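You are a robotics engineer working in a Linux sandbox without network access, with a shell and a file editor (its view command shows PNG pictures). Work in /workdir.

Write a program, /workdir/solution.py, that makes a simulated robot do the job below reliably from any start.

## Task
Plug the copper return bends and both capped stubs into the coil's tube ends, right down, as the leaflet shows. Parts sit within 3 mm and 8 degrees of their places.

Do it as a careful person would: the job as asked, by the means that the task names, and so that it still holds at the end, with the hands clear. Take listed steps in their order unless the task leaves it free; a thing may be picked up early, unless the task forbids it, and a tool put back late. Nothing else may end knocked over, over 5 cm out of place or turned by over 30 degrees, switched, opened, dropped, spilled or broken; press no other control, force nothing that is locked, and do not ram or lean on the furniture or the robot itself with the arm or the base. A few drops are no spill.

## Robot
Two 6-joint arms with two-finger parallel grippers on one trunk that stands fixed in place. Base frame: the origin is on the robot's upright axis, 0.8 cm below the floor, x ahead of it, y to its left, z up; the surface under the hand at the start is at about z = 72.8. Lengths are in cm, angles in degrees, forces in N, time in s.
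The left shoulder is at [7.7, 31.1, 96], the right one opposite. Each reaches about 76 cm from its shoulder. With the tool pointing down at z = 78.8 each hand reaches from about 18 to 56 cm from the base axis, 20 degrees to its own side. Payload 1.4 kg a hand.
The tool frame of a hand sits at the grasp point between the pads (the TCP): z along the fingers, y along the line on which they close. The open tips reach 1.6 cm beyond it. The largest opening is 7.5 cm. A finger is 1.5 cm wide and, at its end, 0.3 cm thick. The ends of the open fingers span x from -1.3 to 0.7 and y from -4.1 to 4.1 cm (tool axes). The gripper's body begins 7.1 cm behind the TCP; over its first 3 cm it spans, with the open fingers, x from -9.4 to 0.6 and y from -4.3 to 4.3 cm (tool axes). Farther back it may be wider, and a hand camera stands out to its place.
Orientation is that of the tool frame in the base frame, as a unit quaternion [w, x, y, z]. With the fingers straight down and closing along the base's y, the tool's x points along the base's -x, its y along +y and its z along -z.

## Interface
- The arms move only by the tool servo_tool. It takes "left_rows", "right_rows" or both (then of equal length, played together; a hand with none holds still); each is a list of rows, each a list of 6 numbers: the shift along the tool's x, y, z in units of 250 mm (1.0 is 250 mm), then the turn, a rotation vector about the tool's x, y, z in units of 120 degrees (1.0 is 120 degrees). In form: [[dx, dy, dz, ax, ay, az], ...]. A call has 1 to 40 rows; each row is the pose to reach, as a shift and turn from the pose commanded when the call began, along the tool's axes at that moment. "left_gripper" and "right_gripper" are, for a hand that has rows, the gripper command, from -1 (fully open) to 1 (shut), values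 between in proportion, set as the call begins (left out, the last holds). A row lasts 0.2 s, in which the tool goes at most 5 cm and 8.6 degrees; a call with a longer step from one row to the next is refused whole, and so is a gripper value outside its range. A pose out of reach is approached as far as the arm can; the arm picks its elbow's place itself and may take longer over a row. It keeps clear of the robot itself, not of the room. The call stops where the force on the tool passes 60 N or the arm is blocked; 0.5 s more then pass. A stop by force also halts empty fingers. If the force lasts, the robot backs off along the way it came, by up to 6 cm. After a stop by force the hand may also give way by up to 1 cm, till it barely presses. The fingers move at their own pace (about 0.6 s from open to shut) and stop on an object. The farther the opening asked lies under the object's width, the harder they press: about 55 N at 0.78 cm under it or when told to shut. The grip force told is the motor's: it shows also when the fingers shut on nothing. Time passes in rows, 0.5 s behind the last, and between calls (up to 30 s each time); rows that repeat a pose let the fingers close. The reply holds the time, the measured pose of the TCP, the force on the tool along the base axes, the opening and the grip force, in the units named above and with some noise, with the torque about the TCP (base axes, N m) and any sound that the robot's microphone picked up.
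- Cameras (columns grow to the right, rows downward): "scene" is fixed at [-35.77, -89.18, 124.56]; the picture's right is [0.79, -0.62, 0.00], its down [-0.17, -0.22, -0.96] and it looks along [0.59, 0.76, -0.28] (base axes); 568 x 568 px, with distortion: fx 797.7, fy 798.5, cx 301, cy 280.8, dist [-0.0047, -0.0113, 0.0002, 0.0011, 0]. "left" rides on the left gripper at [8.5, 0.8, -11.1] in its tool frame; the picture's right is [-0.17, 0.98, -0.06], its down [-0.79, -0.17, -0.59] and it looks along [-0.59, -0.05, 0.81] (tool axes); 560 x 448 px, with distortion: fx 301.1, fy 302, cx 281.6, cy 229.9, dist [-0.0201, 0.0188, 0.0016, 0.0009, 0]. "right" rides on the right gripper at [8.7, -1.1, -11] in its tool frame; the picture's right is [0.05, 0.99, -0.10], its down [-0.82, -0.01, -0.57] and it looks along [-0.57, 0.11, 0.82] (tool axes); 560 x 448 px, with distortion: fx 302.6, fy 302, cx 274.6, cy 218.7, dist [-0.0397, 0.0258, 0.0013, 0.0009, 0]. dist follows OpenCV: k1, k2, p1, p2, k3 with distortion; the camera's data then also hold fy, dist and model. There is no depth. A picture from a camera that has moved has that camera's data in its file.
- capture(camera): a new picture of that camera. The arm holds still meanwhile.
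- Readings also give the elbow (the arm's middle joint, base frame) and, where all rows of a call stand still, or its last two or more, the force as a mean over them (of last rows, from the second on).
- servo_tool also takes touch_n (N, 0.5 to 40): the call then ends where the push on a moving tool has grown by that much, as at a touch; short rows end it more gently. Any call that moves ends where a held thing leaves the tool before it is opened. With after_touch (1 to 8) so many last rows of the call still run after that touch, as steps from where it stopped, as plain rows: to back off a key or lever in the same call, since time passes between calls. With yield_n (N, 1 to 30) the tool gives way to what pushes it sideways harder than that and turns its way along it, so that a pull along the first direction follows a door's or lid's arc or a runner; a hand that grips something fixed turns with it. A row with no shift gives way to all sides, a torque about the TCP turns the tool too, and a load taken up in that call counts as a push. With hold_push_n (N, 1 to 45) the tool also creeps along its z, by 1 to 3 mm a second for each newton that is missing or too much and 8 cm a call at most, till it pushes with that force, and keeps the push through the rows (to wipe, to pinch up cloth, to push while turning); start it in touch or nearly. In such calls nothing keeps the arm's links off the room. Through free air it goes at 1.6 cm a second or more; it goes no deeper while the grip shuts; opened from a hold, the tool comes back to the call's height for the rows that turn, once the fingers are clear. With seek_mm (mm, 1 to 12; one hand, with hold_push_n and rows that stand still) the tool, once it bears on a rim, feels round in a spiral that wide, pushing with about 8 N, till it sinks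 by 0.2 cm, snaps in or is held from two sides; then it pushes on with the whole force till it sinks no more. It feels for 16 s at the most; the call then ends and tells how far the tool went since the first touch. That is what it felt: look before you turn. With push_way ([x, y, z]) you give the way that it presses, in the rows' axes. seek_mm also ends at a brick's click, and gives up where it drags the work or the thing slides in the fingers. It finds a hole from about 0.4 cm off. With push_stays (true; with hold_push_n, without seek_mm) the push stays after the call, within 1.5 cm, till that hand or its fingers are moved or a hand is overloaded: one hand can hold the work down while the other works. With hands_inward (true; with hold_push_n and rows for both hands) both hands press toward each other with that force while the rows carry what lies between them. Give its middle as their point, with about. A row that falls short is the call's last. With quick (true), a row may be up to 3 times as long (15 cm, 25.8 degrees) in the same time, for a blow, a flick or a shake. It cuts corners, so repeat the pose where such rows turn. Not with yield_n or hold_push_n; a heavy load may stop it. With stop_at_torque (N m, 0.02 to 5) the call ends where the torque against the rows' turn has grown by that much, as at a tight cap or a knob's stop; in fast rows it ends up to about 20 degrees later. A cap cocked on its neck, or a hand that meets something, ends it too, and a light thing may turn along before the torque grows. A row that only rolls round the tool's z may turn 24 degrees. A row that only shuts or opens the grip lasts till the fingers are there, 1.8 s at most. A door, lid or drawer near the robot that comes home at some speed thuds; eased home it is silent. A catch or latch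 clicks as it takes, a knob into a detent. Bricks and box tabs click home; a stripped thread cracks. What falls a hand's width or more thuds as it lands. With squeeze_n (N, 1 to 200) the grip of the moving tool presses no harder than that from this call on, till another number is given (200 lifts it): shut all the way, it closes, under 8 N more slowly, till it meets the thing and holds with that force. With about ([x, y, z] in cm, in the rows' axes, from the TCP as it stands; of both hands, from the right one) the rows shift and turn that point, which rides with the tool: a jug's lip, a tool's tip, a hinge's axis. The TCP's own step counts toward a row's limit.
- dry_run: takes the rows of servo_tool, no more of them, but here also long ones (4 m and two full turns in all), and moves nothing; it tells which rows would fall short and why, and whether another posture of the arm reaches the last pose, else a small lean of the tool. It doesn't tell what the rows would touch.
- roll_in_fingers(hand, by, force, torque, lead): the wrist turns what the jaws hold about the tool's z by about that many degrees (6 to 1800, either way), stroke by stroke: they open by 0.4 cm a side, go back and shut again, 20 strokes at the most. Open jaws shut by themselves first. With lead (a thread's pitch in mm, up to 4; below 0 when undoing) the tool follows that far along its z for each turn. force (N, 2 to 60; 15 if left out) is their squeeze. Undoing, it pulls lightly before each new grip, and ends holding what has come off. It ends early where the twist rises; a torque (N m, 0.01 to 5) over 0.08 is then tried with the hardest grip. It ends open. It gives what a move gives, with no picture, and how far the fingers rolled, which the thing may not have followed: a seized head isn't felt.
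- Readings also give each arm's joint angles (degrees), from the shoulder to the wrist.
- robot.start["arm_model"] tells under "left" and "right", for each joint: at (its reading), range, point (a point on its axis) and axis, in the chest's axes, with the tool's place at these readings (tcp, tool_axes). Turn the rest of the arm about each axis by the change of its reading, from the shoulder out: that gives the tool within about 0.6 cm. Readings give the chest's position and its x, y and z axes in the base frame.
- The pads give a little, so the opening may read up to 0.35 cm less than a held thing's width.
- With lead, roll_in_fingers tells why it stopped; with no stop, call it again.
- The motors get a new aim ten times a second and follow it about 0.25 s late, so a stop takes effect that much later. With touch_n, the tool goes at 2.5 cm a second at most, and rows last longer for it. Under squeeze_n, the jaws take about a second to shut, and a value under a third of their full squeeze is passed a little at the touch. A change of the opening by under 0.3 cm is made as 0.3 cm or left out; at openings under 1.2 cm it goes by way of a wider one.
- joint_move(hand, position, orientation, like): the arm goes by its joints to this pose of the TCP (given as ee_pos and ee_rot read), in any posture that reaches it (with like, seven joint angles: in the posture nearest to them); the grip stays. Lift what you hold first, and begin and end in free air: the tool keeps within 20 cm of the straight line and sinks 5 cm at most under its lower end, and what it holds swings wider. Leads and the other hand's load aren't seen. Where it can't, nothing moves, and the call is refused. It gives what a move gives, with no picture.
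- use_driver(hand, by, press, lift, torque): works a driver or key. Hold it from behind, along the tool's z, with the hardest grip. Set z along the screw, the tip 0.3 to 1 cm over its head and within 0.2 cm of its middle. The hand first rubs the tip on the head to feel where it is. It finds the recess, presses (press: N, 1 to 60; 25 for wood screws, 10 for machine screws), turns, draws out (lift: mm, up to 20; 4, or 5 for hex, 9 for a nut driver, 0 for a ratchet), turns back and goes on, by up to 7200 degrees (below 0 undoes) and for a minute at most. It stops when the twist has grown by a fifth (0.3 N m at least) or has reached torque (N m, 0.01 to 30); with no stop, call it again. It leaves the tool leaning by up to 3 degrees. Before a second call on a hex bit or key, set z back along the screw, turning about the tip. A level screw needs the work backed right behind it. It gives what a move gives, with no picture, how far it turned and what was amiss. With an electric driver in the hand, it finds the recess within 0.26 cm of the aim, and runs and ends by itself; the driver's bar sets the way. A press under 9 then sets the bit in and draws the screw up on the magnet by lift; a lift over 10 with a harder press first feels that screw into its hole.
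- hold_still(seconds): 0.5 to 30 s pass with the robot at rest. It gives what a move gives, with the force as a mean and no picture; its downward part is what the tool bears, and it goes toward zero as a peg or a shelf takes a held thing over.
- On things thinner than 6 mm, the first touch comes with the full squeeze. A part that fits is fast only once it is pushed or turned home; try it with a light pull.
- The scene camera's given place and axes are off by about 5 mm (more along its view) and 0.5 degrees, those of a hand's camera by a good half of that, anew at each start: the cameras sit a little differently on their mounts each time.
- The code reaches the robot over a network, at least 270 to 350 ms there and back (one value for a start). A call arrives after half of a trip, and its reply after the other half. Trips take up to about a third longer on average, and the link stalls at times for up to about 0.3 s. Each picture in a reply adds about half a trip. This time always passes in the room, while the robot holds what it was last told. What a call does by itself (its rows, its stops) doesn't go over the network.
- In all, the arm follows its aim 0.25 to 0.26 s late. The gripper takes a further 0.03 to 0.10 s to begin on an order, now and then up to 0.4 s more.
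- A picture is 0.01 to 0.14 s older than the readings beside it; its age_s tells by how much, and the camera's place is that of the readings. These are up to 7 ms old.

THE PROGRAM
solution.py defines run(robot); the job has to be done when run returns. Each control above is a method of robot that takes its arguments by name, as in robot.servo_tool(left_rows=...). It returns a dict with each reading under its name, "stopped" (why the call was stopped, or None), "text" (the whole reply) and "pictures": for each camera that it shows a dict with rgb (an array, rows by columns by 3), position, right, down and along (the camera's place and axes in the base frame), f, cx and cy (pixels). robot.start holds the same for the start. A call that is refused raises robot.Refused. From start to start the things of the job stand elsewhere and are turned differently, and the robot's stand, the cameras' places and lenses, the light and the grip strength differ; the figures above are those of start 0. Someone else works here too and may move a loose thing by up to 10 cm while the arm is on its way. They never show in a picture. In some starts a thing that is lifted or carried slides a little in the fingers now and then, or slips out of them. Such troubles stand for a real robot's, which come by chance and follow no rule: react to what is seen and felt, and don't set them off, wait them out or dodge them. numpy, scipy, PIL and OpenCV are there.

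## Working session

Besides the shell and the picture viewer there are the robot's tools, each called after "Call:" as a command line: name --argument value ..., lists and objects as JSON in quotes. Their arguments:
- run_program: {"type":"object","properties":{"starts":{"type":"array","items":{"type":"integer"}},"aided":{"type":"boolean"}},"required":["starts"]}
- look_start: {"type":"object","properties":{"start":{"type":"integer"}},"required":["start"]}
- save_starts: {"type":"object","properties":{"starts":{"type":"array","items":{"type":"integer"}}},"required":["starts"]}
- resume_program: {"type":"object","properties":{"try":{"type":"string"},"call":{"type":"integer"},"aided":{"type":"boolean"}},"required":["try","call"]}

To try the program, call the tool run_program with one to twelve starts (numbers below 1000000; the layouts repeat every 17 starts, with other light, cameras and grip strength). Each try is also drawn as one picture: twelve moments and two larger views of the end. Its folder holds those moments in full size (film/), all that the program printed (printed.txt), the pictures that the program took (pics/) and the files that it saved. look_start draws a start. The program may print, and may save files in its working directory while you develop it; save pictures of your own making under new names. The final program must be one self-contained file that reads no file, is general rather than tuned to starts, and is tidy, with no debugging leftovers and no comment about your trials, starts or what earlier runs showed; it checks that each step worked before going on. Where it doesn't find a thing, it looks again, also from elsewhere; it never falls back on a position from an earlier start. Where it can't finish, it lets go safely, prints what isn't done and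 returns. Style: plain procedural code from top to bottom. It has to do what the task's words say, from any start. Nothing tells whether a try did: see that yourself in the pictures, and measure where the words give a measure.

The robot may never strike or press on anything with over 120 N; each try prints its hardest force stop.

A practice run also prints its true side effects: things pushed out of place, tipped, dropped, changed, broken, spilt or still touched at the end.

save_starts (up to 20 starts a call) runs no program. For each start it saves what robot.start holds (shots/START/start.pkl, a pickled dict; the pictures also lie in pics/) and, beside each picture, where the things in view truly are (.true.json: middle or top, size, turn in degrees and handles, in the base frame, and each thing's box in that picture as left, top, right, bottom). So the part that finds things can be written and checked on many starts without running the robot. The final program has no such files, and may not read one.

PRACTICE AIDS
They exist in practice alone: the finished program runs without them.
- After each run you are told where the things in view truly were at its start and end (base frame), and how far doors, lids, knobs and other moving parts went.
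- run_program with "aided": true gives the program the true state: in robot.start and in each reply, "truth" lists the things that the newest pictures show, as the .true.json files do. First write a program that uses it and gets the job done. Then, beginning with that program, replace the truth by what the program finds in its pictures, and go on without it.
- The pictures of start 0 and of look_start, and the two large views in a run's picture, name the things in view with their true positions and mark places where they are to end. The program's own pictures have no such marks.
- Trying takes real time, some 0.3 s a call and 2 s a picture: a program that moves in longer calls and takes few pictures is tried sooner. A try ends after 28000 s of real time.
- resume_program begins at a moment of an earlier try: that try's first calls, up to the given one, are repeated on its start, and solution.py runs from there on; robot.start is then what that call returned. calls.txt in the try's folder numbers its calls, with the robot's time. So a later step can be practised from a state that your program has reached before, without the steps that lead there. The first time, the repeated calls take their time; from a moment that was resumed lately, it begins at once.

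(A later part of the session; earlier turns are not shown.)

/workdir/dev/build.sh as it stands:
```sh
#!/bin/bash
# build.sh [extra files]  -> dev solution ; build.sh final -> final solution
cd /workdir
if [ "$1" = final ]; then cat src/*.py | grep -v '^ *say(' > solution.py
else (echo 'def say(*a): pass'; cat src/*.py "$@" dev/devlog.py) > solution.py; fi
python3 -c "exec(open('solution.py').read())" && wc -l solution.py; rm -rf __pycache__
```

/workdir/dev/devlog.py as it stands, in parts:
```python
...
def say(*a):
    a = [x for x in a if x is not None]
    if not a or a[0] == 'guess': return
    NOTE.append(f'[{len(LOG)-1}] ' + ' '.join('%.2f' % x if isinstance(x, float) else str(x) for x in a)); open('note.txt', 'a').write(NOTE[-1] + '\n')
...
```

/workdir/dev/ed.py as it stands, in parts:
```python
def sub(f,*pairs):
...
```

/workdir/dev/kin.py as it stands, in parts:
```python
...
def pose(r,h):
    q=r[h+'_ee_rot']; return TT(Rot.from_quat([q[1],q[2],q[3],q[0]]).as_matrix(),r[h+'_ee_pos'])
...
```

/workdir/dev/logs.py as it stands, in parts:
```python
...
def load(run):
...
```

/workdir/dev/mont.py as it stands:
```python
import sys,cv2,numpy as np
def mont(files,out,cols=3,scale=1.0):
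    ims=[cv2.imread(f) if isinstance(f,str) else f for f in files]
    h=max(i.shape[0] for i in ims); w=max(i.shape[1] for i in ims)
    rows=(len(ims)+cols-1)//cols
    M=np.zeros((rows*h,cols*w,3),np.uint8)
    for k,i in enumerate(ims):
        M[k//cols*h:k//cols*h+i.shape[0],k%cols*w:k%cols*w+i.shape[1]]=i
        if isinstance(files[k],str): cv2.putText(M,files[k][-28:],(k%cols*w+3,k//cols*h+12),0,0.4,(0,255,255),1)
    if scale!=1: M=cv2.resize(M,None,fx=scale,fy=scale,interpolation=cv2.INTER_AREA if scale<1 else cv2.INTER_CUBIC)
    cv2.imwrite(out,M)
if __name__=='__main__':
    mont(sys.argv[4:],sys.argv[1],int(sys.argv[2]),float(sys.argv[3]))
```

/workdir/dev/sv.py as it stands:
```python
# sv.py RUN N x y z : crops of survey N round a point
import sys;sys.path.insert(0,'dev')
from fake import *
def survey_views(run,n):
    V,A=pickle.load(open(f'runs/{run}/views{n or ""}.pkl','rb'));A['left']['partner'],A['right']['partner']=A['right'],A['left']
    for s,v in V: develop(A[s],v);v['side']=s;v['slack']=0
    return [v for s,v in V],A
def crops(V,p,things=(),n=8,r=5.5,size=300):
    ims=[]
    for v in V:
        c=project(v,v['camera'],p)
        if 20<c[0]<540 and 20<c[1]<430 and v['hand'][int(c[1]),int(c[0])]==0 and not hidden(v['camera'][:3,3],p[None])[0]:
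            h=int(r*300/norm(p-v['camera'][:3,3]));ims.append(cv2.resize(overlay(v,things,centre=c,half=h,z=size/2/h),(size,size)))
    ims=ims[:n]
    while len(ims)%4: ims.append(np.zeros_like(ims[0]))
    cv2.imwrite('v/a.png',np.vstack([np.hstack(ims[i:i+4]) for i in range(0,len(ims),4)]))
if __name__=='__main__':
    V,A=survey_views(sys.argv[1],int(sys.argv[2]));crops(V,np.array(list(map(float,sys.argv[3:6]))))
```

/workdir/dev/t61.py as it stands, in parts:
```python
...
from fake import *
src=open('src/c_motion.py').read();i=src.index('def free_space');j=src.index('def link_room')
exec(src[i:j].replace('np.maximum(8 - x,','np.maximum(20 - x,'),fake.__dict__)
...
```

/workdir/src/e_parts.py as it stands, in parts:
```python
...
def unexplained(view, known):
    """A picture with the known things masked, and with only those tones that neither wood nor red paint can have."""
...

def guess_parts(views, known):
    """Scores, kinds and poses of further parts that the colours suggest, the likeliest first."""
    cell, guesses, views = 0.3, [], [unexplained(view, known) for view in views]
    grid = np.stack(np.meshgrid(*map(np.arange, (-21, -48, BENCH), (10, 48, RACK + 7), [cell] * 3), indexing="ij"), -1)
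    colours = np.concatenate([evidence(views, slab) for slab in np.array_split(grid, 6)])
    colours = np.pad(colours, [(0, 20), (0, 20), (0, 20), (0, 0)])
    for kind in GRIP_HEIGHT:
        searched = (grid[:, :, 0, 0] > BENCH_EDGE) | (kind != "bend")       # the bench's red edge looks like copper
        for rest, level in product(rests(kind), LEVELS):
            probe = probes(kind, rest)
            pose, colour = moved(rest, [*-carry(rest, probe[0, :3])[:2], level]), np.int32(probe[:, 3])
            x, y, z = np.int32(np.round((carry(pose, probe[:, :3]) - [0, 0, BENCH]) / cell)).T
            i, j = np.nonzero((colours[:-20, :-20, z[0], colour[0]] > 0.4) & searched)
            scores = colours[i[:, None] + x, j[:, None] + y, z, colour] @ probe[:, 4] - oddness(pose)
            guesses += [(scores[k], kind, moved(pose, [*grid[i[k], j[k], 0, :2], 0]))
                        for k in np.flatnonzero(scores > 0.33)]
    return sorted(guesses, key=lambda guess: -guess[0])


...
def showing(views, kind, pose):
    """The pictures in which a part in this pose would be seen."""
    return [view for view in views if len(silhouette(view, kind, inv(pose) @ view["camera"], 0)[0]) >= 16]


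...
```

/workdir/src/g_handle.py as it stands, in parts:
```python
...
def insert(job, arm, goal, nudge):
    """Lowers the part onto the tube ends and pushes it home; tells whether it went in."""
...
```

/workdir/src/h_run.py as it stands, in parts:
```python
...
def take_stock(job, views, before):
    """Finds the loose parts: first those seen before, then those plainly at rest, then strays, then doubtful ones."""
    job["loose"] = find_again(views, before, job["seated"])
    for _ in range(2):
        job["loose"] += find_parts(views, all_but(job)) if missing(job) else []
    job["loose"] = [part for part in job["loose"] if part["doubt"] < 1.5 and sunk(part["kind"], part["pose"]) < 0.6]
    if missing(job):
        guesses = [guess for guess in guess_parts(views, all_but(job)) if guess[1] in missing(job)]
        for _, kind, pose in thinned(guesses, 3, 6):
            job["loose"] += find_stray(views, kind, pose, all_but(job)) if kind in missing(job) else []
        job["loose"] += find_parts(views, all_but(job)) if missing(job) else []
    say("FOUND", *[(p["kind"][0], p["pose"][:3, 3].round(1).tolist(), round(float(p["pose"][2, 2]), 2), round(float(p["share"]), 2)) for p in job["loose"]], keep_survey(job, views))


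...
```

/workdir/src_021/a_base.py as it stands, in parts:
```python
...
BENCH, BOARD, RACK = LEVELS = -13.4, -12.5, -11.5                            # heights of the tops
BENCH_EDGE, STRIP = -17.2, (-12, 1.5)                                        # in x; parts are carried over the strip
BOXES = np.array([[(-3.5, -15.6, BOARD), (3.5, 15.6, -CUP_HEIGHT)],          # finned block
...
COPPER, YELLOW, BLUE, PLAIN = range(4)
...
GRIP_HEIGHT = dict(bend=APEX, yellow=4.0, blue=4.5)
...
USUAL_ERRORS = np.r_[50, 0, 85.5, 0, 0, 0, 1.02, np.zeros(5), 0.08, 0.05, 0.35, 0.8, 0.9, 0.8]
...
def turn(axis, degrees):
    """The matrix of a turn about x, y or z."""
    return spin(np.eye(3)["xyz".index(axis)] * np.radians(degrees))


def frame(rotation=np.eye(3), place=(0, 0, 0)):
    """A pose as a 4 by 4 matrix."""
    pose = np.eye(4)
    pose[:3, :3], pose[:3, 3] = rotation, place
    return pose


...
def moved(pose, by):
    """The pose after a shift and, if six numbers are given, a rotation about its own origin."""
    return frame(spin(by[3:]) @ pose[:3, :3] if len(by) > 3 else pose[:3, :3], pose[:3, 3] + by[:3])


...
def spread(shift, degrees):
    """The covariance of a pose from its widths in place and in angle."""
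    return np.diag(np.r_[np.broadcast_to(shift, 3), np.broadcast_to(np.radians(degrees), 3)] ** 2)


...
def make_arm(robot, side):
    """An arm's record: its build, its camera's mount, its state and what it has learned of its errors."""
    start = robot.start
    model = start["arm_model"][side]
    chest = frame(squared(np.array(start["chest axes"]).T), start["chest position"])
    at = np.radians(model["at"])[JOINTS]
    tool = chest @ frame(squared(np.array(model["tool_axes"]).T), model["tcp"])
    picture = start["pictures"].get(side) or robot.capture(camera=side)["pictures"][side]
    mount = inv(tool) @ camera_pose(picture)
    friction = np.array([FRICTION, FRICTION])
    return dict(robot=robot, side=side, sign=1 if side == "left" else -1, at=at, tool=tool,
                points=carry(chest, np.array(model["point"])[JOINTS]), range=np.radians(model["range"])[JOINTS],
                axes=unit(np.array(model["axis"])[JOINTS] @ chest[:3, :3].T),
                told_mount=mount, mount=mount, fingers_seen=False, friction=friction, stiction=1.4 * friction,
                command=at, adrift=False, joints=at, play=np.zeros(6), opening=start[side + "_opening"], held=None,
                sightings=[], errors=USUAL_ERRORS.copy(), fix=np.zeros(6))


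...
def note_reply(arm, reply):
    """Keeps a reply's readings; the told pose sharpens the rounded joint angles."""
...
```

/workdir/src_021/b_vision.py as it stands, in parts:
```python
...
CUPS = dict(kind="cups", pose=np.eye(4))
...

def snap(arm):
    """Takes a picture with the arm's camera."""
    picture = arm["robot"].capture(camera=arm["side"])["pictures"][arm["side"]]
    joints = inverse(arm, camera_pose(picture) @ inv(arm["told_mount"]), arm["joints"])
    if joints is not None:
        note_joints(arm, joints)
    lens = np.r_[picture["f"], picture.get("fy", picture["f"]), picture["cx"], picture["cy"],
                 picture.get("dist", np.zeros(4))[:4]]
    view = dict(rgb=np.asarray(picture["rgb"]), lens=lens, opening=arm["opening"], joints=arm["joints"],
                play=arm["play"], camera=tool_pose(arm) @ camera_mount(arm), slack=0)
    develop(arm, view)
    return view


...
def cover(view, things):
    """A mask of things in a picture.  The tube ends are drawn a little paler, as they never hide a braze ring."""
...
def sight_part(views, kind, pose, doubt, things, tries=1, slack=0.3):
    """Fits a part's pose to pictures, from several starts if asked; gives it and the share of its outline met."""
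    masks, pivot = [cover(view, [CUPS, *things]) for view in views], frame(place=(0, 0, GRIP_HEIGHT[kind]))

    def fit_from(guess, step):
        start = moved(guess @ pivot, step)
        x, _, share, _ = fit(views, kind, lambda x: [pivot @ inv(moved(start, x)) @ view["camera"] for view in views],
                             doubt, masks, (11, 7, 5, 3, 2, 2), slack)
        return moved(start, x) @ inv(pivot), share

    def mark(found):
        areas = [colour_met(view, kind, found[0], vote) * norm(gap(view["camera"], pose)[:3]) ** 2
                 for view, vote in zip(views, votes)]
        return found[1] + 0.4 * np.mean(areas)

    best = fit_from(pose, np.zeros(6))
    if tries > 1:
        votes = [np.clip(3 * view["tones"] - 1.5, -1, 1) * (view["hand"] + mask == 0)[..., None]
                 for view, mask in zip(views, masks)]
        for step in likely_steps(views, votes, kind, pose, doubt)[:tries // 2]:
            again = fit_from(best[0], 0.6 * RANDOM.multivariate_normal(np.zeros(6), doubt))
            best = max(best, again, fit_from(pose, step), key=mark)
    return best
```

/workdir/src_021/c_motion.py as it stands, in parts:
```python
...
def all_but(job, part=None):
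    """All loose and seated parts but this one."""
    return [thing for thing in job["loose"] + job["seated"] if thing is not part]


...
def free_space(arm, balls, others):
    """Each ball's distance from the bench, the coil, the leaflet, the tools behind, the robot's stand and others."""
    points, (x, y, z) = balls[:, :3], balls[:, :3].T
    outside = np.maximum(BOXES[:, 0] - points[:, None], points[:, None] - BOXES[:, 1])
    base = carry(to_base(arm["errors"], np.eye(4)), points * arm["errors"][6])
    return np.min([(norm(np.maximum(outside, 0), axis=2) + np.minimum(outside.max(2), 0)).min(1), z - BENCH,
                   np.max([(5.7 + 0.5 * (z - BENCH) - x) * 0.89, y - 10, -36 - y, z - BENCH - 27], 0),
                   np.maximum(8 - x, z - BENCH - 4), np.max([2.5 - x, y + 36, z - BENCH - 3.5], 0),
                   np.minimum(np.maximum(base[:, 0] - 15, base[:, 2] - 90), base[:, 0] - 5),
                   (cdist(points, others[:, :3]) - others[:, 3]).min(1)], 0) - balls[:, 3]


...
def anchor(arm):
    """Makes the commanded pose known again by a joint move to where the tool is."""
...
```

```bash
cd /workdir && python3 - <<'E'
import sys; sys.path.insert(0,'dev')
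from ed import sub
sub('a_base.py',
('''                sightings=[], errors=USUAL_ERRORS.copy(), fix=np.zeros(6))''','''                sightings=[], errors=USUAL_ERRORS.copy(), fix=np.zeros(6), fence=BRUSHES)'''),
('''BENCH_EDGE, STRIP = -17.2, (-12, 1.5)                                        # in x; parts are carried over the strip''',
 '''BENCH_EDGE, BRUSHES, STRIP = -17.2, 8, (-12, 1.5)                            # in x; parts are carried over the strip'''))
sub('c_motion.py',
('''np.maximum(8 - x, z - BENCH - 4)''','''np.maximum(arm["fence"] - x, z - BENCH - 4)'''))
sub('e_parts.py',
('''def guess_parts(views, known):
    """Scores, kinds and poses of further parts that the colours suggest, the likeliest first."""
    cell, guesses, views = 0.3, [], [unexplained(view, known) for view in views]
    grid = np.stack(np.meshgrid(*map(np.arange, (-21, -48, BENCH), (10, 48, RACK + 7), [cell] * 3), indexing="ij"), -1)
''','''def guess_parts(views, known, far=BRUSHES + 2):
    """Scores, kinds and poses of further parts that the colours suggest, the likeliest first."""
    cell, guesses, views = 0.3, [], [unexplained(view, known) for view in views]
    grid = np.stack(np.meshgrid(*map(np.arange, (-21, -48, BENCH), (far, 48, RACK + 7), [cell] * 3), indexing="ij"), -1)
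'''))
sub('h_run.py',
('''guess_parts(views, all_but(job)) if''','''guess_parts(views, all_but(job), BRUSHES + 9) if'''),
('''    say("FOUND"''','''    for arm in job["arms"]:             # the hands go near the brushes only for a part that has fallen there
        arm["fence"] = max([BRUSHES] + [part["pose"][0, 3] + 8 for part in job["loose"] if part["pose"][0, 3] > 5.5])
    say("FOUND"'''))
E
dev/build.sh; grep -n "fence" dev/*.py | head
```

```text
1923 solution.py
```

Call:
resume_program --try "022_start113" --call 135 --aided true

```text
start 113: the program ran to its end; ended at 582 s after 153 calls; force stops 0; side effects: none; picture: runs/024_start113/film.png
truly, at the start (base frame, cm): return bend middle [50.2, 9.0, 75.0], turned 81.0 degrees; return bend middle [52.7, 24.2, 75.0], turned 84.0 degrees; return bend middle [57.6, 23.6, 75.0], turned 84.0 degrees; return bend middle [62.4, 23.1, 75.0], turned 84.0 degrees; return bend middle [49.4, -18.9, 75.0], turned 165.0 degrees; return bend middle [49.5, -31.9, 72.8], turned 13.0 degrees; return bend middle [57.2, -24.7, 75.0], turned 84.0 degrees; yellow capped inlet stub middle [42.9, -15.7, 76.7], turned -33.0 degrees; blue capped outlet stub middle [37.9, -22.7, 75.8], turned 102.0 degrees
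truly, at the end (base frame, cm): return bend middle [50.2, 9.0, 75.0], turned 81.0 degrees; return bend middle [52.7, 24.2, 75.0], turned 84.0 degrees; return bend middle [59.7, 5.8, 86.8], turned 84.0 degrees; return bend middle [71.8, 22.5, 74.5], turned 94.0 degrees; return bend middle [49.4, -18.9, 75.0], turned 165.0 degrees; return bend middle [49.5, -31.9, 72.8], turned 13.0 degrees; return bend middle [57.2, -24.7, 75.0], turned 84.0 degrees; yellow capped inlet stub middle [42.9, -15.7, 76.7], turned -33.0 degrees; blue capped outlet stub middle [37.9, -22.7, 75.8], turned 102.0 degrees; sponge middle [61.8, -47.3, 73.8]
truly, parts that move: degreaser spray trigger turns from 0 (shut) to 20 (open) degrees: -0 at the start, -0 to -0 on the way, -0 at the end
  return _methods._mean(a, axis=axis, dtype=dtype,
  ret = um.true_divide(
Setback with 0 parts in: the coil was not found.
Setback with 0 parts in: the coil was not found.
Setback with 0 parts in: the coil was not found.
Setback with 0 parts in: the coil was not found.
Setback with 0 parts in: the coil was not found.
Setback with 0 parts in: the coil was not found.
Not done: return bend in tube ends (9, 10).
Not done: return bend in tube ends (11, 12).
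Not done: return bend in tube ends (13, 14).
Not done: return bend in tube ends (1, 2).
Not done: return bend in tube ends (3, 4).
Not done: return bend in tube ends (5, 6).
Not done: return bend in tube ends (7, 15).
Not done: blue capped outlet stub in tube ends (8,).
Not done: yellow capped inlet stub in tube ends (0,).
0 of 9 parts are in place.
calls 154 real 240 cpu 8
```

```bash
cd /workdir && ls dev | grep -i "res\|shim"; python3 - <<'E'
import pickle
L=pickle.load(open('runs/024_start113/log.pkl','rb'));s=L[0][2]
print(s['arm_model']['left']['at'],s['left_joint angles'],list(s['pictures']),[s['pictures'][k]['position'] for k in s['pictures']])
E
cat > dev/mkresume.py <<'E'
# mkresume.py RUN -> dev/resume.py : lets a dev build begin in mid-try
import sys,json
P={s:{k:json.load(open(f'runs/{sys.argv[1]}/pics/000_{s}.json'))[k] for k in('position','right','down','along')} for s in('left','right')}
open('dev/resume.py','w').write(f'''

_make_arm = make_arm
def make_arm(robot, side):
    robot.start["pictures"] = {P}
    arm = _make_arm(robot, side)
    note_reply(arm, robot.start)
    anchor(arm)
    return arm
''')
E
python3 dev/mkresume.py 022_start113 && dev/build.sh dev/resume.py
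```

```text
[-27.61, 5.95, 0.0, 95.58, 78.75, 90.4, -27.0] [22.3, 28.6, 0.0, 68.8, 53.8, 84.4, -7.2] [] []
1932 solution.py
```

Call:
resume_program --try "022_start113" --call 135 --aided true

```text
start 113: the program ran to its end; ended at 2059 s after 675 calls; force stops 0; side effects: none; picture: runs/025_start113/film.png
truly, at the start (base frame, cm): return bend middle [50.2, 9.0, 75.0], turned 81.0 degrees; return bend middle [52.7, 24.2, 75.0], turned 84.0 degrees; return bend middle [57.6, 23.6, 75.0], turned 84.0 degrees; return bend middle [62.4, 23.1, 75.0], turned 84.0 degrees; return bend middle [49.4, -18.9, 75.0], turned 165.0 degrees; return bend middle [49.5, -31.9, 72.8], turned 13.0 degrees; return bend middle [57.2, -24.7, 75.0], turned 84.0 degrees; yellow capped inlet stub middle [42.9, -15.7, 76.7], turned -33.0 degrees; blue capped outlet stub middle [37.9, -22.7, 75.8], turned 102.0 degrees
truly, at the end (base frame, cm): return bend middle [58.8, -1.7, 86.8], turned 84.0 degrees; return bend middle [56.6, 8.0, 86.8], turned 84.0 degrees; return bend middle [59.7, 5.8, 86.8], turned 84.0 degrees; return bend middle [71.8, 22.5, 74.5], turned 94.0 degrees; return bend middle [55.0, -6.9, 86.8], turned -96.0 degrees; return bend middle [55.8, 0.6, 86.8], turned 84.0 degrees; return bend middle [58.0, -9.1, 86.8], turned 83.0 degrees; yellow capped inlet stub middle [42.9, -15.7, 76.7], turned -33.0 degrees; blue capped outlet stub middle [37.9, -22.7, 75.8], turned 102.0 degrees; sponge middle [61.8, -47.3, 73.8]
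truly, parts that move: degreaser spray trigger turns from 0 (shut) to 20 (open) degrees: -0 at the start, -0 to -0 on the way, -0 at the end; long nose pliers handle turns from 0 (shut) to 35 (open) degrees: 0 at the start, 0 to 0 on the way, 0 at the end
Setback with 3 parts in: the part slipped out of the fingers.
Setback with 5 parts in: a part is not where it was seen.
Setback with 5 parts in: a part is not where it was seen.
Setback with 6 parts in: no part can be gripped.
Setback with 6 parts in: no part can be gripped.
Setback with 6 parts in: no part can be gripped.
Setback with 6 parts in: no part can be gripped.
Setback with 6 parts in: no part can be gripped.
Setback with 6 parts in: no part can be gripped.
Not done: return bend in tube ends (7, 15).
Not done: blue capped outlet stub in tube ends (8,).
Not done: yellow capped inlet stub in tube ends (0,).
6 of 9 parts are in place.
calls 676 real 2403 cpu 835
```

```bash
cd /workdir && grep "PLAN\|SETBACK\|PUT\|stray\|FOUND\|left the tool\|\] grip\|pull" runs/025_start113/note.txt | dev/sq | cut -c1-260 | head -90
```

```text
[76] stray bend [10.58 24.38 -12.42] [-.2 .96 .18] .65 .13 False
[76] stray bend [10.4 23.07 -12.52] [.82 .52 .26] .60 .64 False
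[76] FOUND ('b', [-16.4, -23.4, -13.4], 1.0, .93) ('y', [-12.3, -16.0, -12.5], 1.0, .82) ('b', [-7.1, 23.1, -12.5], 1.0, .95) ('b', [2.3, -23.2, -12.5], 1.0, .94) ('b', [-7.9, 8.4, -12.5], 1.0, .83) ('b', [-5.7, -18.4, -12.5], 1.0, .81) ('b', [-4.9, -29.2, -12
[76] PLAN 1 bend left [-8. 8. -12.] 1.00 (36, 27, 0, 1.1) .96 1.18
[87] grip 1.22 [.19 -.02 -.05 .05 .09 -.19]
[89] pull [.66 .79] 1.50
[115] PLAN 2 bend right [2. -23. -12.] 1.00 (-24, 27, 0, 1.2) 1.15 .93
[127] grip 1.22 [.16 -.01 -.2 .31 .02 -.11]
[131] pull [.19 . .48 2.65] 4.50
[167] PLAN 3 bend right [-5. -29. -13.] .00 (-90, 12, 0, .5) 1.47 2.12
[181] grip 1.21 [-.02 -.18 -.09 .07 -.35 -.08]
[183] TEXT stopped in row 6 (right hand): the held thing left the tool; the commanded pose is now the measured one []
[185] SETBACK the part slipped out of the fingers
[225] stray bend [10.33 23.02 -12.49] [.82 .51 .27] .64 .67 False
[225] FOUND ('b', [-16.3, -23.3, -13.4], 1.0, .95) ('y', [-12.2, -16.1, -12.5], 1.0, .81) ('b', [-7.2, 23.1, -12.5], 1.0, .95) ('b', [-5.6, -18.6, -12.5], 1.0, .82) ('b', [-15.1, -34.4, -12.8], -.0, .88) ('b', [10.3, 23.0, -12.5], .27, .64)
[225] PLAN 3 bend left [-7. 23. -13.] 1.00 (24, 12, 0, 1.3) 1.41 1.32
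[237] grip 1.23 [-.04 .04 .04 .01 .11 -.02]
[239] pull [.51 1.04] 1.50
[277] PLAN 4 bend right [-15. -34. -13.] -.00 (90, 12, 0, .5) 1.40 4.82
[294] grip 1.33 [.22 -.19 .51 1.09 -.09 -.23]
[318] PLAN 5 bend left [10. 23. -12.] .30 (90, 27, 44, .5) 18.66 inf
[325] SETBACK a part is not where it was seen
[365] stray bend [10.35 23.09 -12.5] [.81 .52 .28] .58 .65 False
[365] FOUND ('b', [-16.3, -23.3, -13.4], 1.0, .95) ('y', [-12.2, -16.1, -12.5], 1.0, .8) ('b', [-5.6, -18.4, -12.5], 1.0, .78) ('b', [10.3, 23.1, -12.5], .28, .58)
[365] PLAN 5 bend left [10. 23. -13.] .30 (90, 27, 44, .5) 17.46 inf
[370] SETBACK a part is not where it was seen
[409] stray bend [10.72 23.4 -11.61] [.51 .81 -.3] .55 .51 False
[409] stray bend [10.76 23.46 -11.65] [.49 .82 -.3] .54 .49 False
[409] stray bend [10.77 23.45 -11.63] [.48 .82 -.31] .55 .49 False
[409] stray bend [12.78 26.54 -12.4] [-.92 -.39 .08] .48 .32 False
[409] stray bend [12.74 26.51 -12.38] [-.92 -.37 .08] .49 .32 False
[409] stray bend [12.53 26.36 -12.23] [-.95 -.3 .04] .48 .32 False
[409] FOUND ('b', [-16.3, -23.4, -13.4], 1.0, .96) ('y', [-12.2, -16.1, -12.5], 1.0, .8) ('b', [-5.6, -18.4, -12.5], 1.0, .74)
[443] stray bend [9.52 23.19 -12.] [.93 .31 .21] .62 .71 False
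[443] FOUND ('b', [-16.3, -23.3, -13.4], 1.0, .95) ('y', [-12.2, -16.0, -12.5], 1.0, .86) ('b', [-5.6, -18.4, -12.5], 1.0, .77) ('b', [9.5, 23.2, -12.0], .21, .62)
[443] PLAN 5 bend right [-6. -18. -12.] 1.00 (0, 42, 0, 1.4) 4.95 3.09
[455] grip 1.07 [.03 .05 -.08 -.26 .15 .13]
[456] pull [1.17] 1.50
[482] SETBACK no part can be gripped
[522] stray bend [9.89 23.19 -12.07] [.97 .21 .13] .65 .70 False
[522] FOUND ('b', [-16.3, -23.4, -13.4], 1.0, .97) ('y', [-12.1, -16.1, -12.5], 1.0, .78) ('b', [9.9, 23.2, -12.1], .13, .65)
[522] SETBACK no part can be gripped
[560] stray bend [9.84 23.06 -12.29] [.85 .44 .28] .60 .73 False
[560] FOUND ('b', [-16.3, -23.4, -13.4], 1.0, .97) ('y', [-12.1, -16.1, -12.5], 1.0, .78) ('b', [9.8, 23.1, -12.3], .28, .6)
[560] SETBACK no part can be gripped
[598] stray bend [9.88 23.18 -12.1] [.97 .21 .13] .65 .68 False
[598] FOUND ('b', [-16.3, -23.4, -13.4], 1.0, .98) ('y', [-12.2, -16.0, -12.5], 1.0, .78) ('b', [9.9, 23.2, -12.1], .13, .65)
[598] SETBACK no part can be gripped
[636] stray bend [9.8 23.17 -12.08] [.96 .24 .14] .64 .69 False
[636] FOUND ('b', [-16.2, -23.4, -13.4], 1.0, .96) ('y', [-12.1, -16.0, -12.5], 1.0, .82) ('b', [9.8, 23.2, -12.1], .14, .64)
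[636] SETBACK no part can be gripped
[674] stray bend [9.64 23.12 -12.01] [.96 .27 .11] .67 .69 False
[674] FOUND ('b', [-16.2, -23.3, -13.4], 1.0, .98) ('y', [-12.1, -16.0, -12.5], 1.0, .75) ('b', [9.6, 23.1, -12.0], .11, .67)
[674] SETBACK no part can be gripped
```

```bash
cd /workdir && python3 - <<'E'
import pickle,numpy as np
L=pickle.load(open('/workdir/runs/025_start113/log.pkl','rb'))
for i in range(180,185): print(i,L[i][0],len(L[i][1].get('right_rows',[])),L[i][2]['right_ee_pos'],L[i][2]['right_opening'],L[i][2]['right_finger_force'])
seen=set()
for i in range(170,230):
    for t in L[i][2].get('truth') or []:
        if 'bend' in t['name'] and tuple(t['centre']) not in seen and (t['centre'][1]<-26 or t['centre'][0]>65): seen.add(tuple(t['centre']));print(i,{k:t[k] for k in t if k not in('box','name')})
E
OMP_NUM_THREADS=1 python3 - <<'E'
import sys;sys.path.insert(0,'/workdir/dev')
from sv import *
V,A=survey_views('025_start113',5);crops(V,np.array([11.3,23.5,-11.3]),r=5)
E
```

```text
180 servo_tool 2 [50.04, -33.51, 74.34] 1.61 0.1
181 servo_tool 4 [50.07, -33.5, 74.34] 1.21 56.9
182 servo_tool 7 [49.91, -33.49, 76.64] 1.21 57.2
183 servo_tool 35 [46.13, -33.12, 85.79] 0.0 41.9
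184 joint_move 0 [46.13, -33.12, 85.78] 0.0 42.3
170 {'centre': [49.5, -31.9, 72.8], 'size': [5.0, 1.2, 3.8], 'yaw': 13.0, 'tilt': 91, 'foot_top_z': [72.1, 73.4]}
176 {'centre': [49.6, -31.9, 72.8], 'size': [5.0, 1.2, 3.8], 'yaw': 13.0, 'tilt': 91, 'foot_top_z': [72.1, 73.4]}
177 {'centre': [49.7, -31.9, 72.8], 'size': [5.0, 1.2, 3.8], 'yaw': 13.0, 'tilt': 91, 'foot_top_z': [72.1, 73.4]}
179 {'centre': [49.8, -32.3, 72.8], 'size': [5.0, 1.2, 3.8], 'yaw': 13.0, 'tilt': 91, 'foot_top_z': [72.1, 73.4]}
181 {'centre': [50.0, -32.1, 72.8], 'size': [5.0, 1.2, 3.8], 'yaw': 4.0, 'tilt': 92, 'foot_top_z': [72.1, 73.5]}
182 {'centre': [49.8, -32.1, 74.9], 'size': [5.0, 1.2, 3.8], 'yaw': 4.0, 'tilt': 92, 'foot_top_z': [74.2, 75.7]}
183 {'centre': [39.4, -33.1, 72.8], 'size': [5.0, 1.2, 3.8], 'yaw': 129.0, 'tilt': 91, 'foot_top_z': [72.1, 73.4]}
188 {'centre': [71.8, 22.5, 74.5], 'size': [5.0, 1.2, 3.8], 'yaw': 94.0, 'tilt': 91, 'foot_top_z': [73.7, 75.2]}
```

View /workdir/v/a.png

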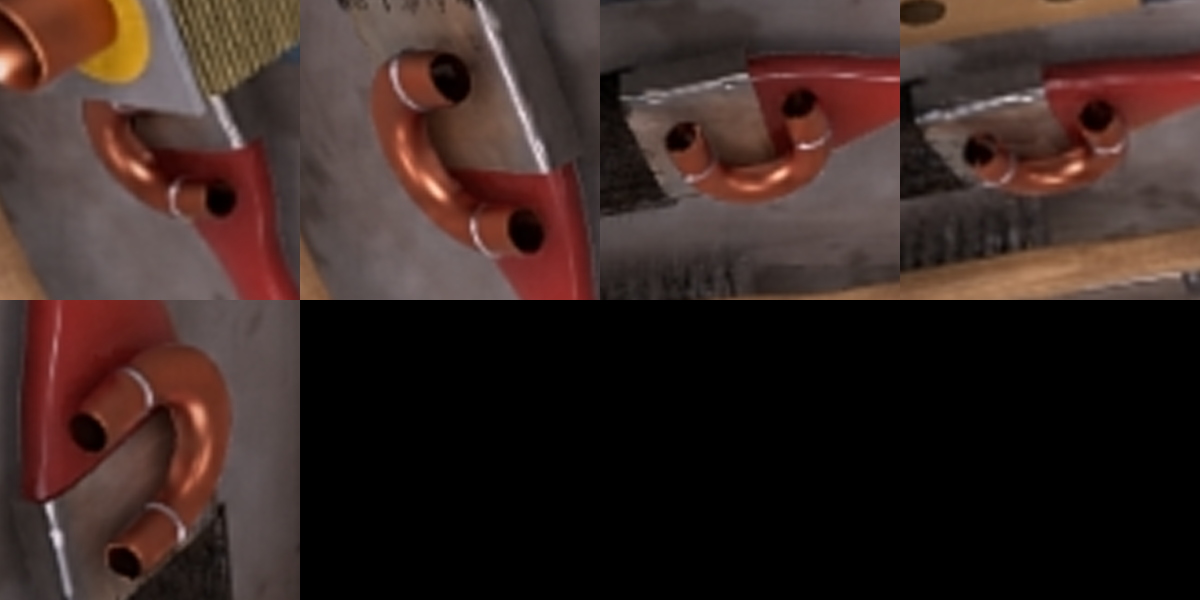

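```bash
cd /workdir && cat > dev/t62.py <<'E'
import sys;sys.path.insert(0,'/workdir/dev')
import fake
from sv import *
for n in (1,4,6):
    V,A=survey_views('025_start113',n)
    P=frame(turn('z',10)@turn('y',90),(9.7,23.6,-11.1))
    S=showing(V,'bend',P)[:10];print(n,len(V),len(S))
    for name,f in (('plain',1),('nored',.3)):
        W=[]
        for v in S:
            t=v['tones'].copy();r=cv2.morphologyEx(np.uint8(v['red']),cv2.MORPH_OPEN,np.ones((3,3),np.uint8))>0;t[r,0]*=f;W.append(dict(v,tones=t))
        p,s=sight_part(W,'bend',P,spread(.3,8),[],1,slack=1.5);print(' ',name,'from true',p[:3,3],p[:3,2],p[2,1].round(2),round(s,2))
        p,s=sight_part(W,'bend',moved(P,[.3,-.3,-.5]),spread((1.5,1.8,.8),50),[],160,slack=1.5);p,s=sight_part(W,'bend',p,spread(.3,8),[],12,slack=1.5);print(' ',name,'search',p[:3,3],p[:3,2],p[2,1].round(2),round(s,2))
crops(V,np.array([11.3,23.5,-11.3]),[('bend',P),('bend',p,(255,0,255))],r=5)
E
OMP_NUM_THREADS=1 timeout 500 python3 dev/t62.py
```

```text
1 14 6
  plain from true [  9.67  23.28 -11.25] [0.98 0.19 0.  ] -0.04 0.6
  plain search [  9.45  22.93 -11.87] [0.81 0.51 0.27] -0.21 0.63
  nored from true [  9.71  23.27 -11.27] [0.98 0.19 0.01] -0.03 0.68
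  nored search [  9.73  23.28 -11.3 ] [0.98 0.19 0.01] -0.03 0.69
4 30 10
  plain from true [  9.75  23.33 -11.31] [0.98 0.19 0.01] -0.04 0.59
  plain search [  9.59  23.19 -12.02] [0.92 0.32 0.21] -0.42 0.62
  nored from true [  9.57  23.39 -11.18] [0.98 0.19 0.  ] -0.03 0.7
  nored search [  9.58  23.39 -11.19] [0.98 0.19 0.  ] -0.03 0.7
6 14 5
  plain from true [  9.72  23.3  -11.36] [0.98 0.19 0.  ] -0.03 0.6
  plain search [  9.53  22.95 -12.08] [0.85 0.45 0.29] -0.32 0.59
  nored from true [  9.71  23.35 -11.33] [0.98 0.18 0.  ] -0.04 0.68
  nored search [  9.99  23.44 -11.16] [ 0.99 -0.   -0.14] 0.04 0.82
```

```bash
cd /workdir && python3 - <<'E'
import sys; sys.path.insert(0,'dev')
from ed import sub
sub('b_vision.py',
('''def snap(arm):''','''def without_red(view):
    """A picture in which red paint hardly counts as copper."""
    tones = view["tones"].copy()
    tones[ndimage.binary_opening(view["red"], np.ones((3, 3))), COPPER] *= 0.3
    return dict(view, tones=tones)


def snap(arm):'''),
('''    masks, pivot = [cover(view, [CUPS, *things]) for view in views], frame(place=(0, 0, GRIP_HEIGHT[kind]))
''','''    if pose[0, 3] > BRUSHES - 2:        # the paint brush has a red handle
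        views = [without_red(view) for view in views]
    masks, pivot = [cover(view, [CUPS, *things]) for view in views], frame(place=(0, 0, GRIP_HEIGHT[kind]))
'''))
E
dev/build.sh dev/resume.py; wc -l runs/025_start113/calls.txt; head -2 runs/025_start113/calls.txt; sed -n 612,624p runs/025_start113/calls.txt
```

```text
1941 solution.py
810 runs/025_start113/calls.txt
1 2.5 s servo_tool
2 7.3 s servo_tool
612 1403.4 s capture
613 1403.8 s capture
614 1405.5 s servo_tool
615 1408.2 s servo_tool
616 1408.5 s capture
617 1409.0 s capture
618 1415.1 s servo_tool
619 1417.8 s servo_tool
620 1418.1 s capture
621 1421.3 s servo_tool
622 1421.6 s capture
623 1428.0 s servo_tool
624 1433.0 s servo_tool
```

Call:
resume_program --try "025_start113" --call 618 --aided true

```text
start 113: the program ran to its end; ended at 3131 s after 568 calls; force stops 0; side effects: funnel was pushed out of place; coil board was pushed out of place; picture: runs/026_start113/film.png
truly, at the start (base frame, cm): return bend middle [50.2, 9.0, 75.0], turned 81.0 degrees; return bend middle [52.7, 24.2, 75.0], turned 84.0 degrees; return bend middle [57.6, 23.6, 75.0], turned 84.0 degrees; return bend middle [62.4, 23.1, 75.0], turned 84.0 degrees; return bend middle [49.4, -18.9, 75.0], turned 165.0 degrees; return bend middle [49.5, -31.9, 72.8], turned 13.0 degrees; return bend middle [57.2, -24.7, 75.0], turned 84.0 degrees; yellow capped inlet stub middle [42.9, -15.7, 76.7], turned -33.0 degrees; blue capped outlet stub middle [37.9, -22.7, 75.8], turned 102.0 degrees
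truly, at the end (base frame, cm): return bend middle [65.9, -19.8, 86.8], turned 96.0 degrees; return bend middle [61.7, -10.8, 86.8], turned 96.0 degrees; return bend middle [65.2, -12.4, 86.8], turned 96.0 degrees; return bend middle [71.8, 22.5, 74.5], turned 94.0 degrees; return bend middle [46.0, -31.5, 74.6], turned 164.0 degrees; return bend middle [62.5, -18.3, 86.8], turned 96.0 degrees; return bend middle [66.7, -27.2, 86.8], turned 96.0 degrees; yellow capped inlet stub middle [50.5, -26.5, 74.0], turned 89.0 degrees; blue capped outlet stub middle [37.9, -22.7, 75.8], turned 102.0 degrees; sponge middle [64.6, -50.9, 73.8]
truly, parts that move: long nose pliers handle turns from 0 (shut) to 35 (open) degrees: 0 at the start, 0 to 0 on the way, -0 at the end; degreaser spray trigger turns from 0 (shut) to 20 (open) degrees: -0 at the start, -0 to -0 on the way, -0 at the end; top tool cabinet drawer slides from 0 (shut) to 375 (open) mm: 0 at the start, 0 to 0 on the way, 0 at the end
Setback with 5 parts in: no part can be gripped.
Setback with 5 parts in: no part can be gripped.
Setback with 5 parts in: no part can be gripped.
Setback with 5 parts in: a part is not where it was seen.
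Setback with 5 parts in: no part can be gripped.
Setback with 5 parts in: no part can be gripped.
Not done: return bend in tube ends (5, 6).
Not done: return bend in tube ends (7, 15).
Not done: blue capped outlet stub in tube ends (8,).
Not done: yellow capped inlet stub in tube ends (0,).
5 of 9 parts are in place.
calls 569 real 3155 cpu 1791
```

```bash
cd /workdir && python3 - <<'E'
import pickle,numpy as np
L=pickle.load(open('/workdir/runs/026_start113/log.pkl','rb'))
L0=pickle.load(open('/workdir/runs/025_start113/log.pkl','rb'))
print('at resume ',L[0][2]['left_ee_pos'],L[0][2]['right_ee_pos'],L[0][2]['time'])
print('original  ',L0[483][2]['left_ee_pos'],L0[483][2]['right_ee_pos'],L0[483][2]['time'])
seen=[]
for i,(n,k,r,t) in enumerate(L):
    if isinstance(r,dict):
        for t in r.get('truth') or []:
            c=np.array(t['centre'])
            if all(t['name']!=a or np.linalg.norm(c-b)>.7 for a,b in seen): seen.append((t['name'],c));print(i,t['name'],c)
E
grep "TEXT" runs/026_start113/note.txt | head
```

```text
at resume  [45.0, 0.29, 96.93] [36.86, -40.8, 91.12] 1401.9
original   [44.76, 0.37, 96.7] [29.84, -45.78, 100.29] 1415.1
0 return bend [ 66.1 -19.8  86.8]
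0 return bend [54.6  7.7 75. ]
0 return bend [ 65.4 -12.4  86.8]
0 return bend [71.8 22.5 74.5]
0 return bend [ 46.  -31.5  74.6]
0 return bend [ 48.7 -51.   72.8]
0 return bend [ 66.8 -27.3  86.8]
0 yellow capped inlet stub [ 50.5 -26.5  74. ]
0 blue capped outlet stub [ 37.9 -22.7  75.8]
0 coil job board [ 57.8 -16.3  73.2]
0 evaporator coil [ 64.4 -19.1  79.6]
0 sponge [ 64.6 -50.9  73.8]
0 coil leaflet [ 79.  -15.2  85.4]
0 paint brush [71.5 24.6 73.1]
6 long nose pliers handle [87.6 -2.1 73.2]
6 wire brush [80.8 20.9 74.1]
6 long nose pliers [89.7 -4.1 72.9]
19 nut driver [88.3 23.2 73.7]
21 bench scale [101.5 -10.4  73.1]
21 degreaser spray trigger [ 84.7 -48.   94.7]
33 degreaser spray [ 84.6 -51.7  85.7]
37 funnel [ 95.2 -37.8  78.8]
85 measuring jug [106.1 -31.6  79.4]
100 steel parts dish [86.  43.4 74.1]
129 return bend [57.   9.3 79.3]
130 return bend [54.6  7.6 77.3]
131 return bend [ 61.6 -10.8  90.2]
136 return bend [ 62.  -10.9  88.2]
147 return bend [ 62.  -10.8  87. ]
169 return bend [ 48.7 -50.6  75.2]
170 return bend [ 62.4 -18.9  91.6]
175 return bend [ 62.7 -18.4  88.6]
187 return bend [ 62.7 -18.3  87.7]
190 return bend [ 62.6 -18.3  86.9]
```

Call:
resume_program --try "022_start113" --call 135 --aided true

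```text
start 113: the program ran to its end; ended at 1642 s after 653 calls; force stops 0; side effects: none; picture: runs/027_start113/film.png
truly, at the start (base frame, cm): return bend middle [50.2, 9.0, 75.0], turned 81.0 degrees; return bend middle [52.7, 24.2, 75.0], turned 84.0 degrees; return bend middle [57.6, 23.6, 75.0], turned 84.0 degrees; return bend middle [62.4, 23.1, 75.0], turned 84.0 degrees; return bend middle [49.4, -18.9, 75.0], turned 165.0 degrees; return bend middle [49.5, -31.9, 72.8], turned 13.0 degrees; return bend middle [57.2, -24.7, 75.0], turned 84.0 degrees; yellow capped inlet stub middle [42.9, -15.7, 76.7], turned -33.0 degrees; blue capped outlet stub middle [37.9, -22.7, 75.8], turned 102.0 degrees
truly, at the end (base frame, cm): return bend middle [58.8, -1.7, 86.8], turned 84.0 degrees; return bend middle [55.8, 0.5, 86.8], turned 84.0 degrees; return bend middle [59.6, 5.8, 86.8], turned 84.0 degrees; return bend middle [55.9, -13.6, 86.8], turned 144.0 degrees; return bend middle [55.0, -6.9, 86.8], turned -96.0 degrees; return bend middle [56.6, 8.0, 86.8], turned 84.0 degrees; return bend middle [58.0, -9.1, 86.8], turned 84.0 degrees; yellow capped inlet stub middle [57.3, 13.6, 88.6], turned 12.0 degrees; blue capped outlet stub middle [60.3, 11.3, 88.6], turned 144.0 degrees; sponge middle [61.8, -47.3, 73.8]
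truly, parts that move: degreaser spray trigger turns from 0 (shut) to 20 (open) degrees: -0 at the start, -0 to -0 on the way, -0 at the end; long nose pliers handle turns from 0 (shut) to 35 (open) degrees: 0 at the start, 0 to 0 on the way, 0 at the end; bench scale tare button slides from 0 (shut) to 2 (open) mm: -0 at the start, -0 to -0 on the way, -0 at the end
Setback with 6 parts in: no part can be gripped.
Setback with 6 parts in: the part sits badly in the fingers.
9 of 9 parts are in place.
calls 654 real 1633 cpu 257
```

```bash
cd /workdir && rm -rf runs/02[3-7]_*/pics runs/026_*/views*.pkl && dev/build.sh
```

```text
1932 solution.py
```

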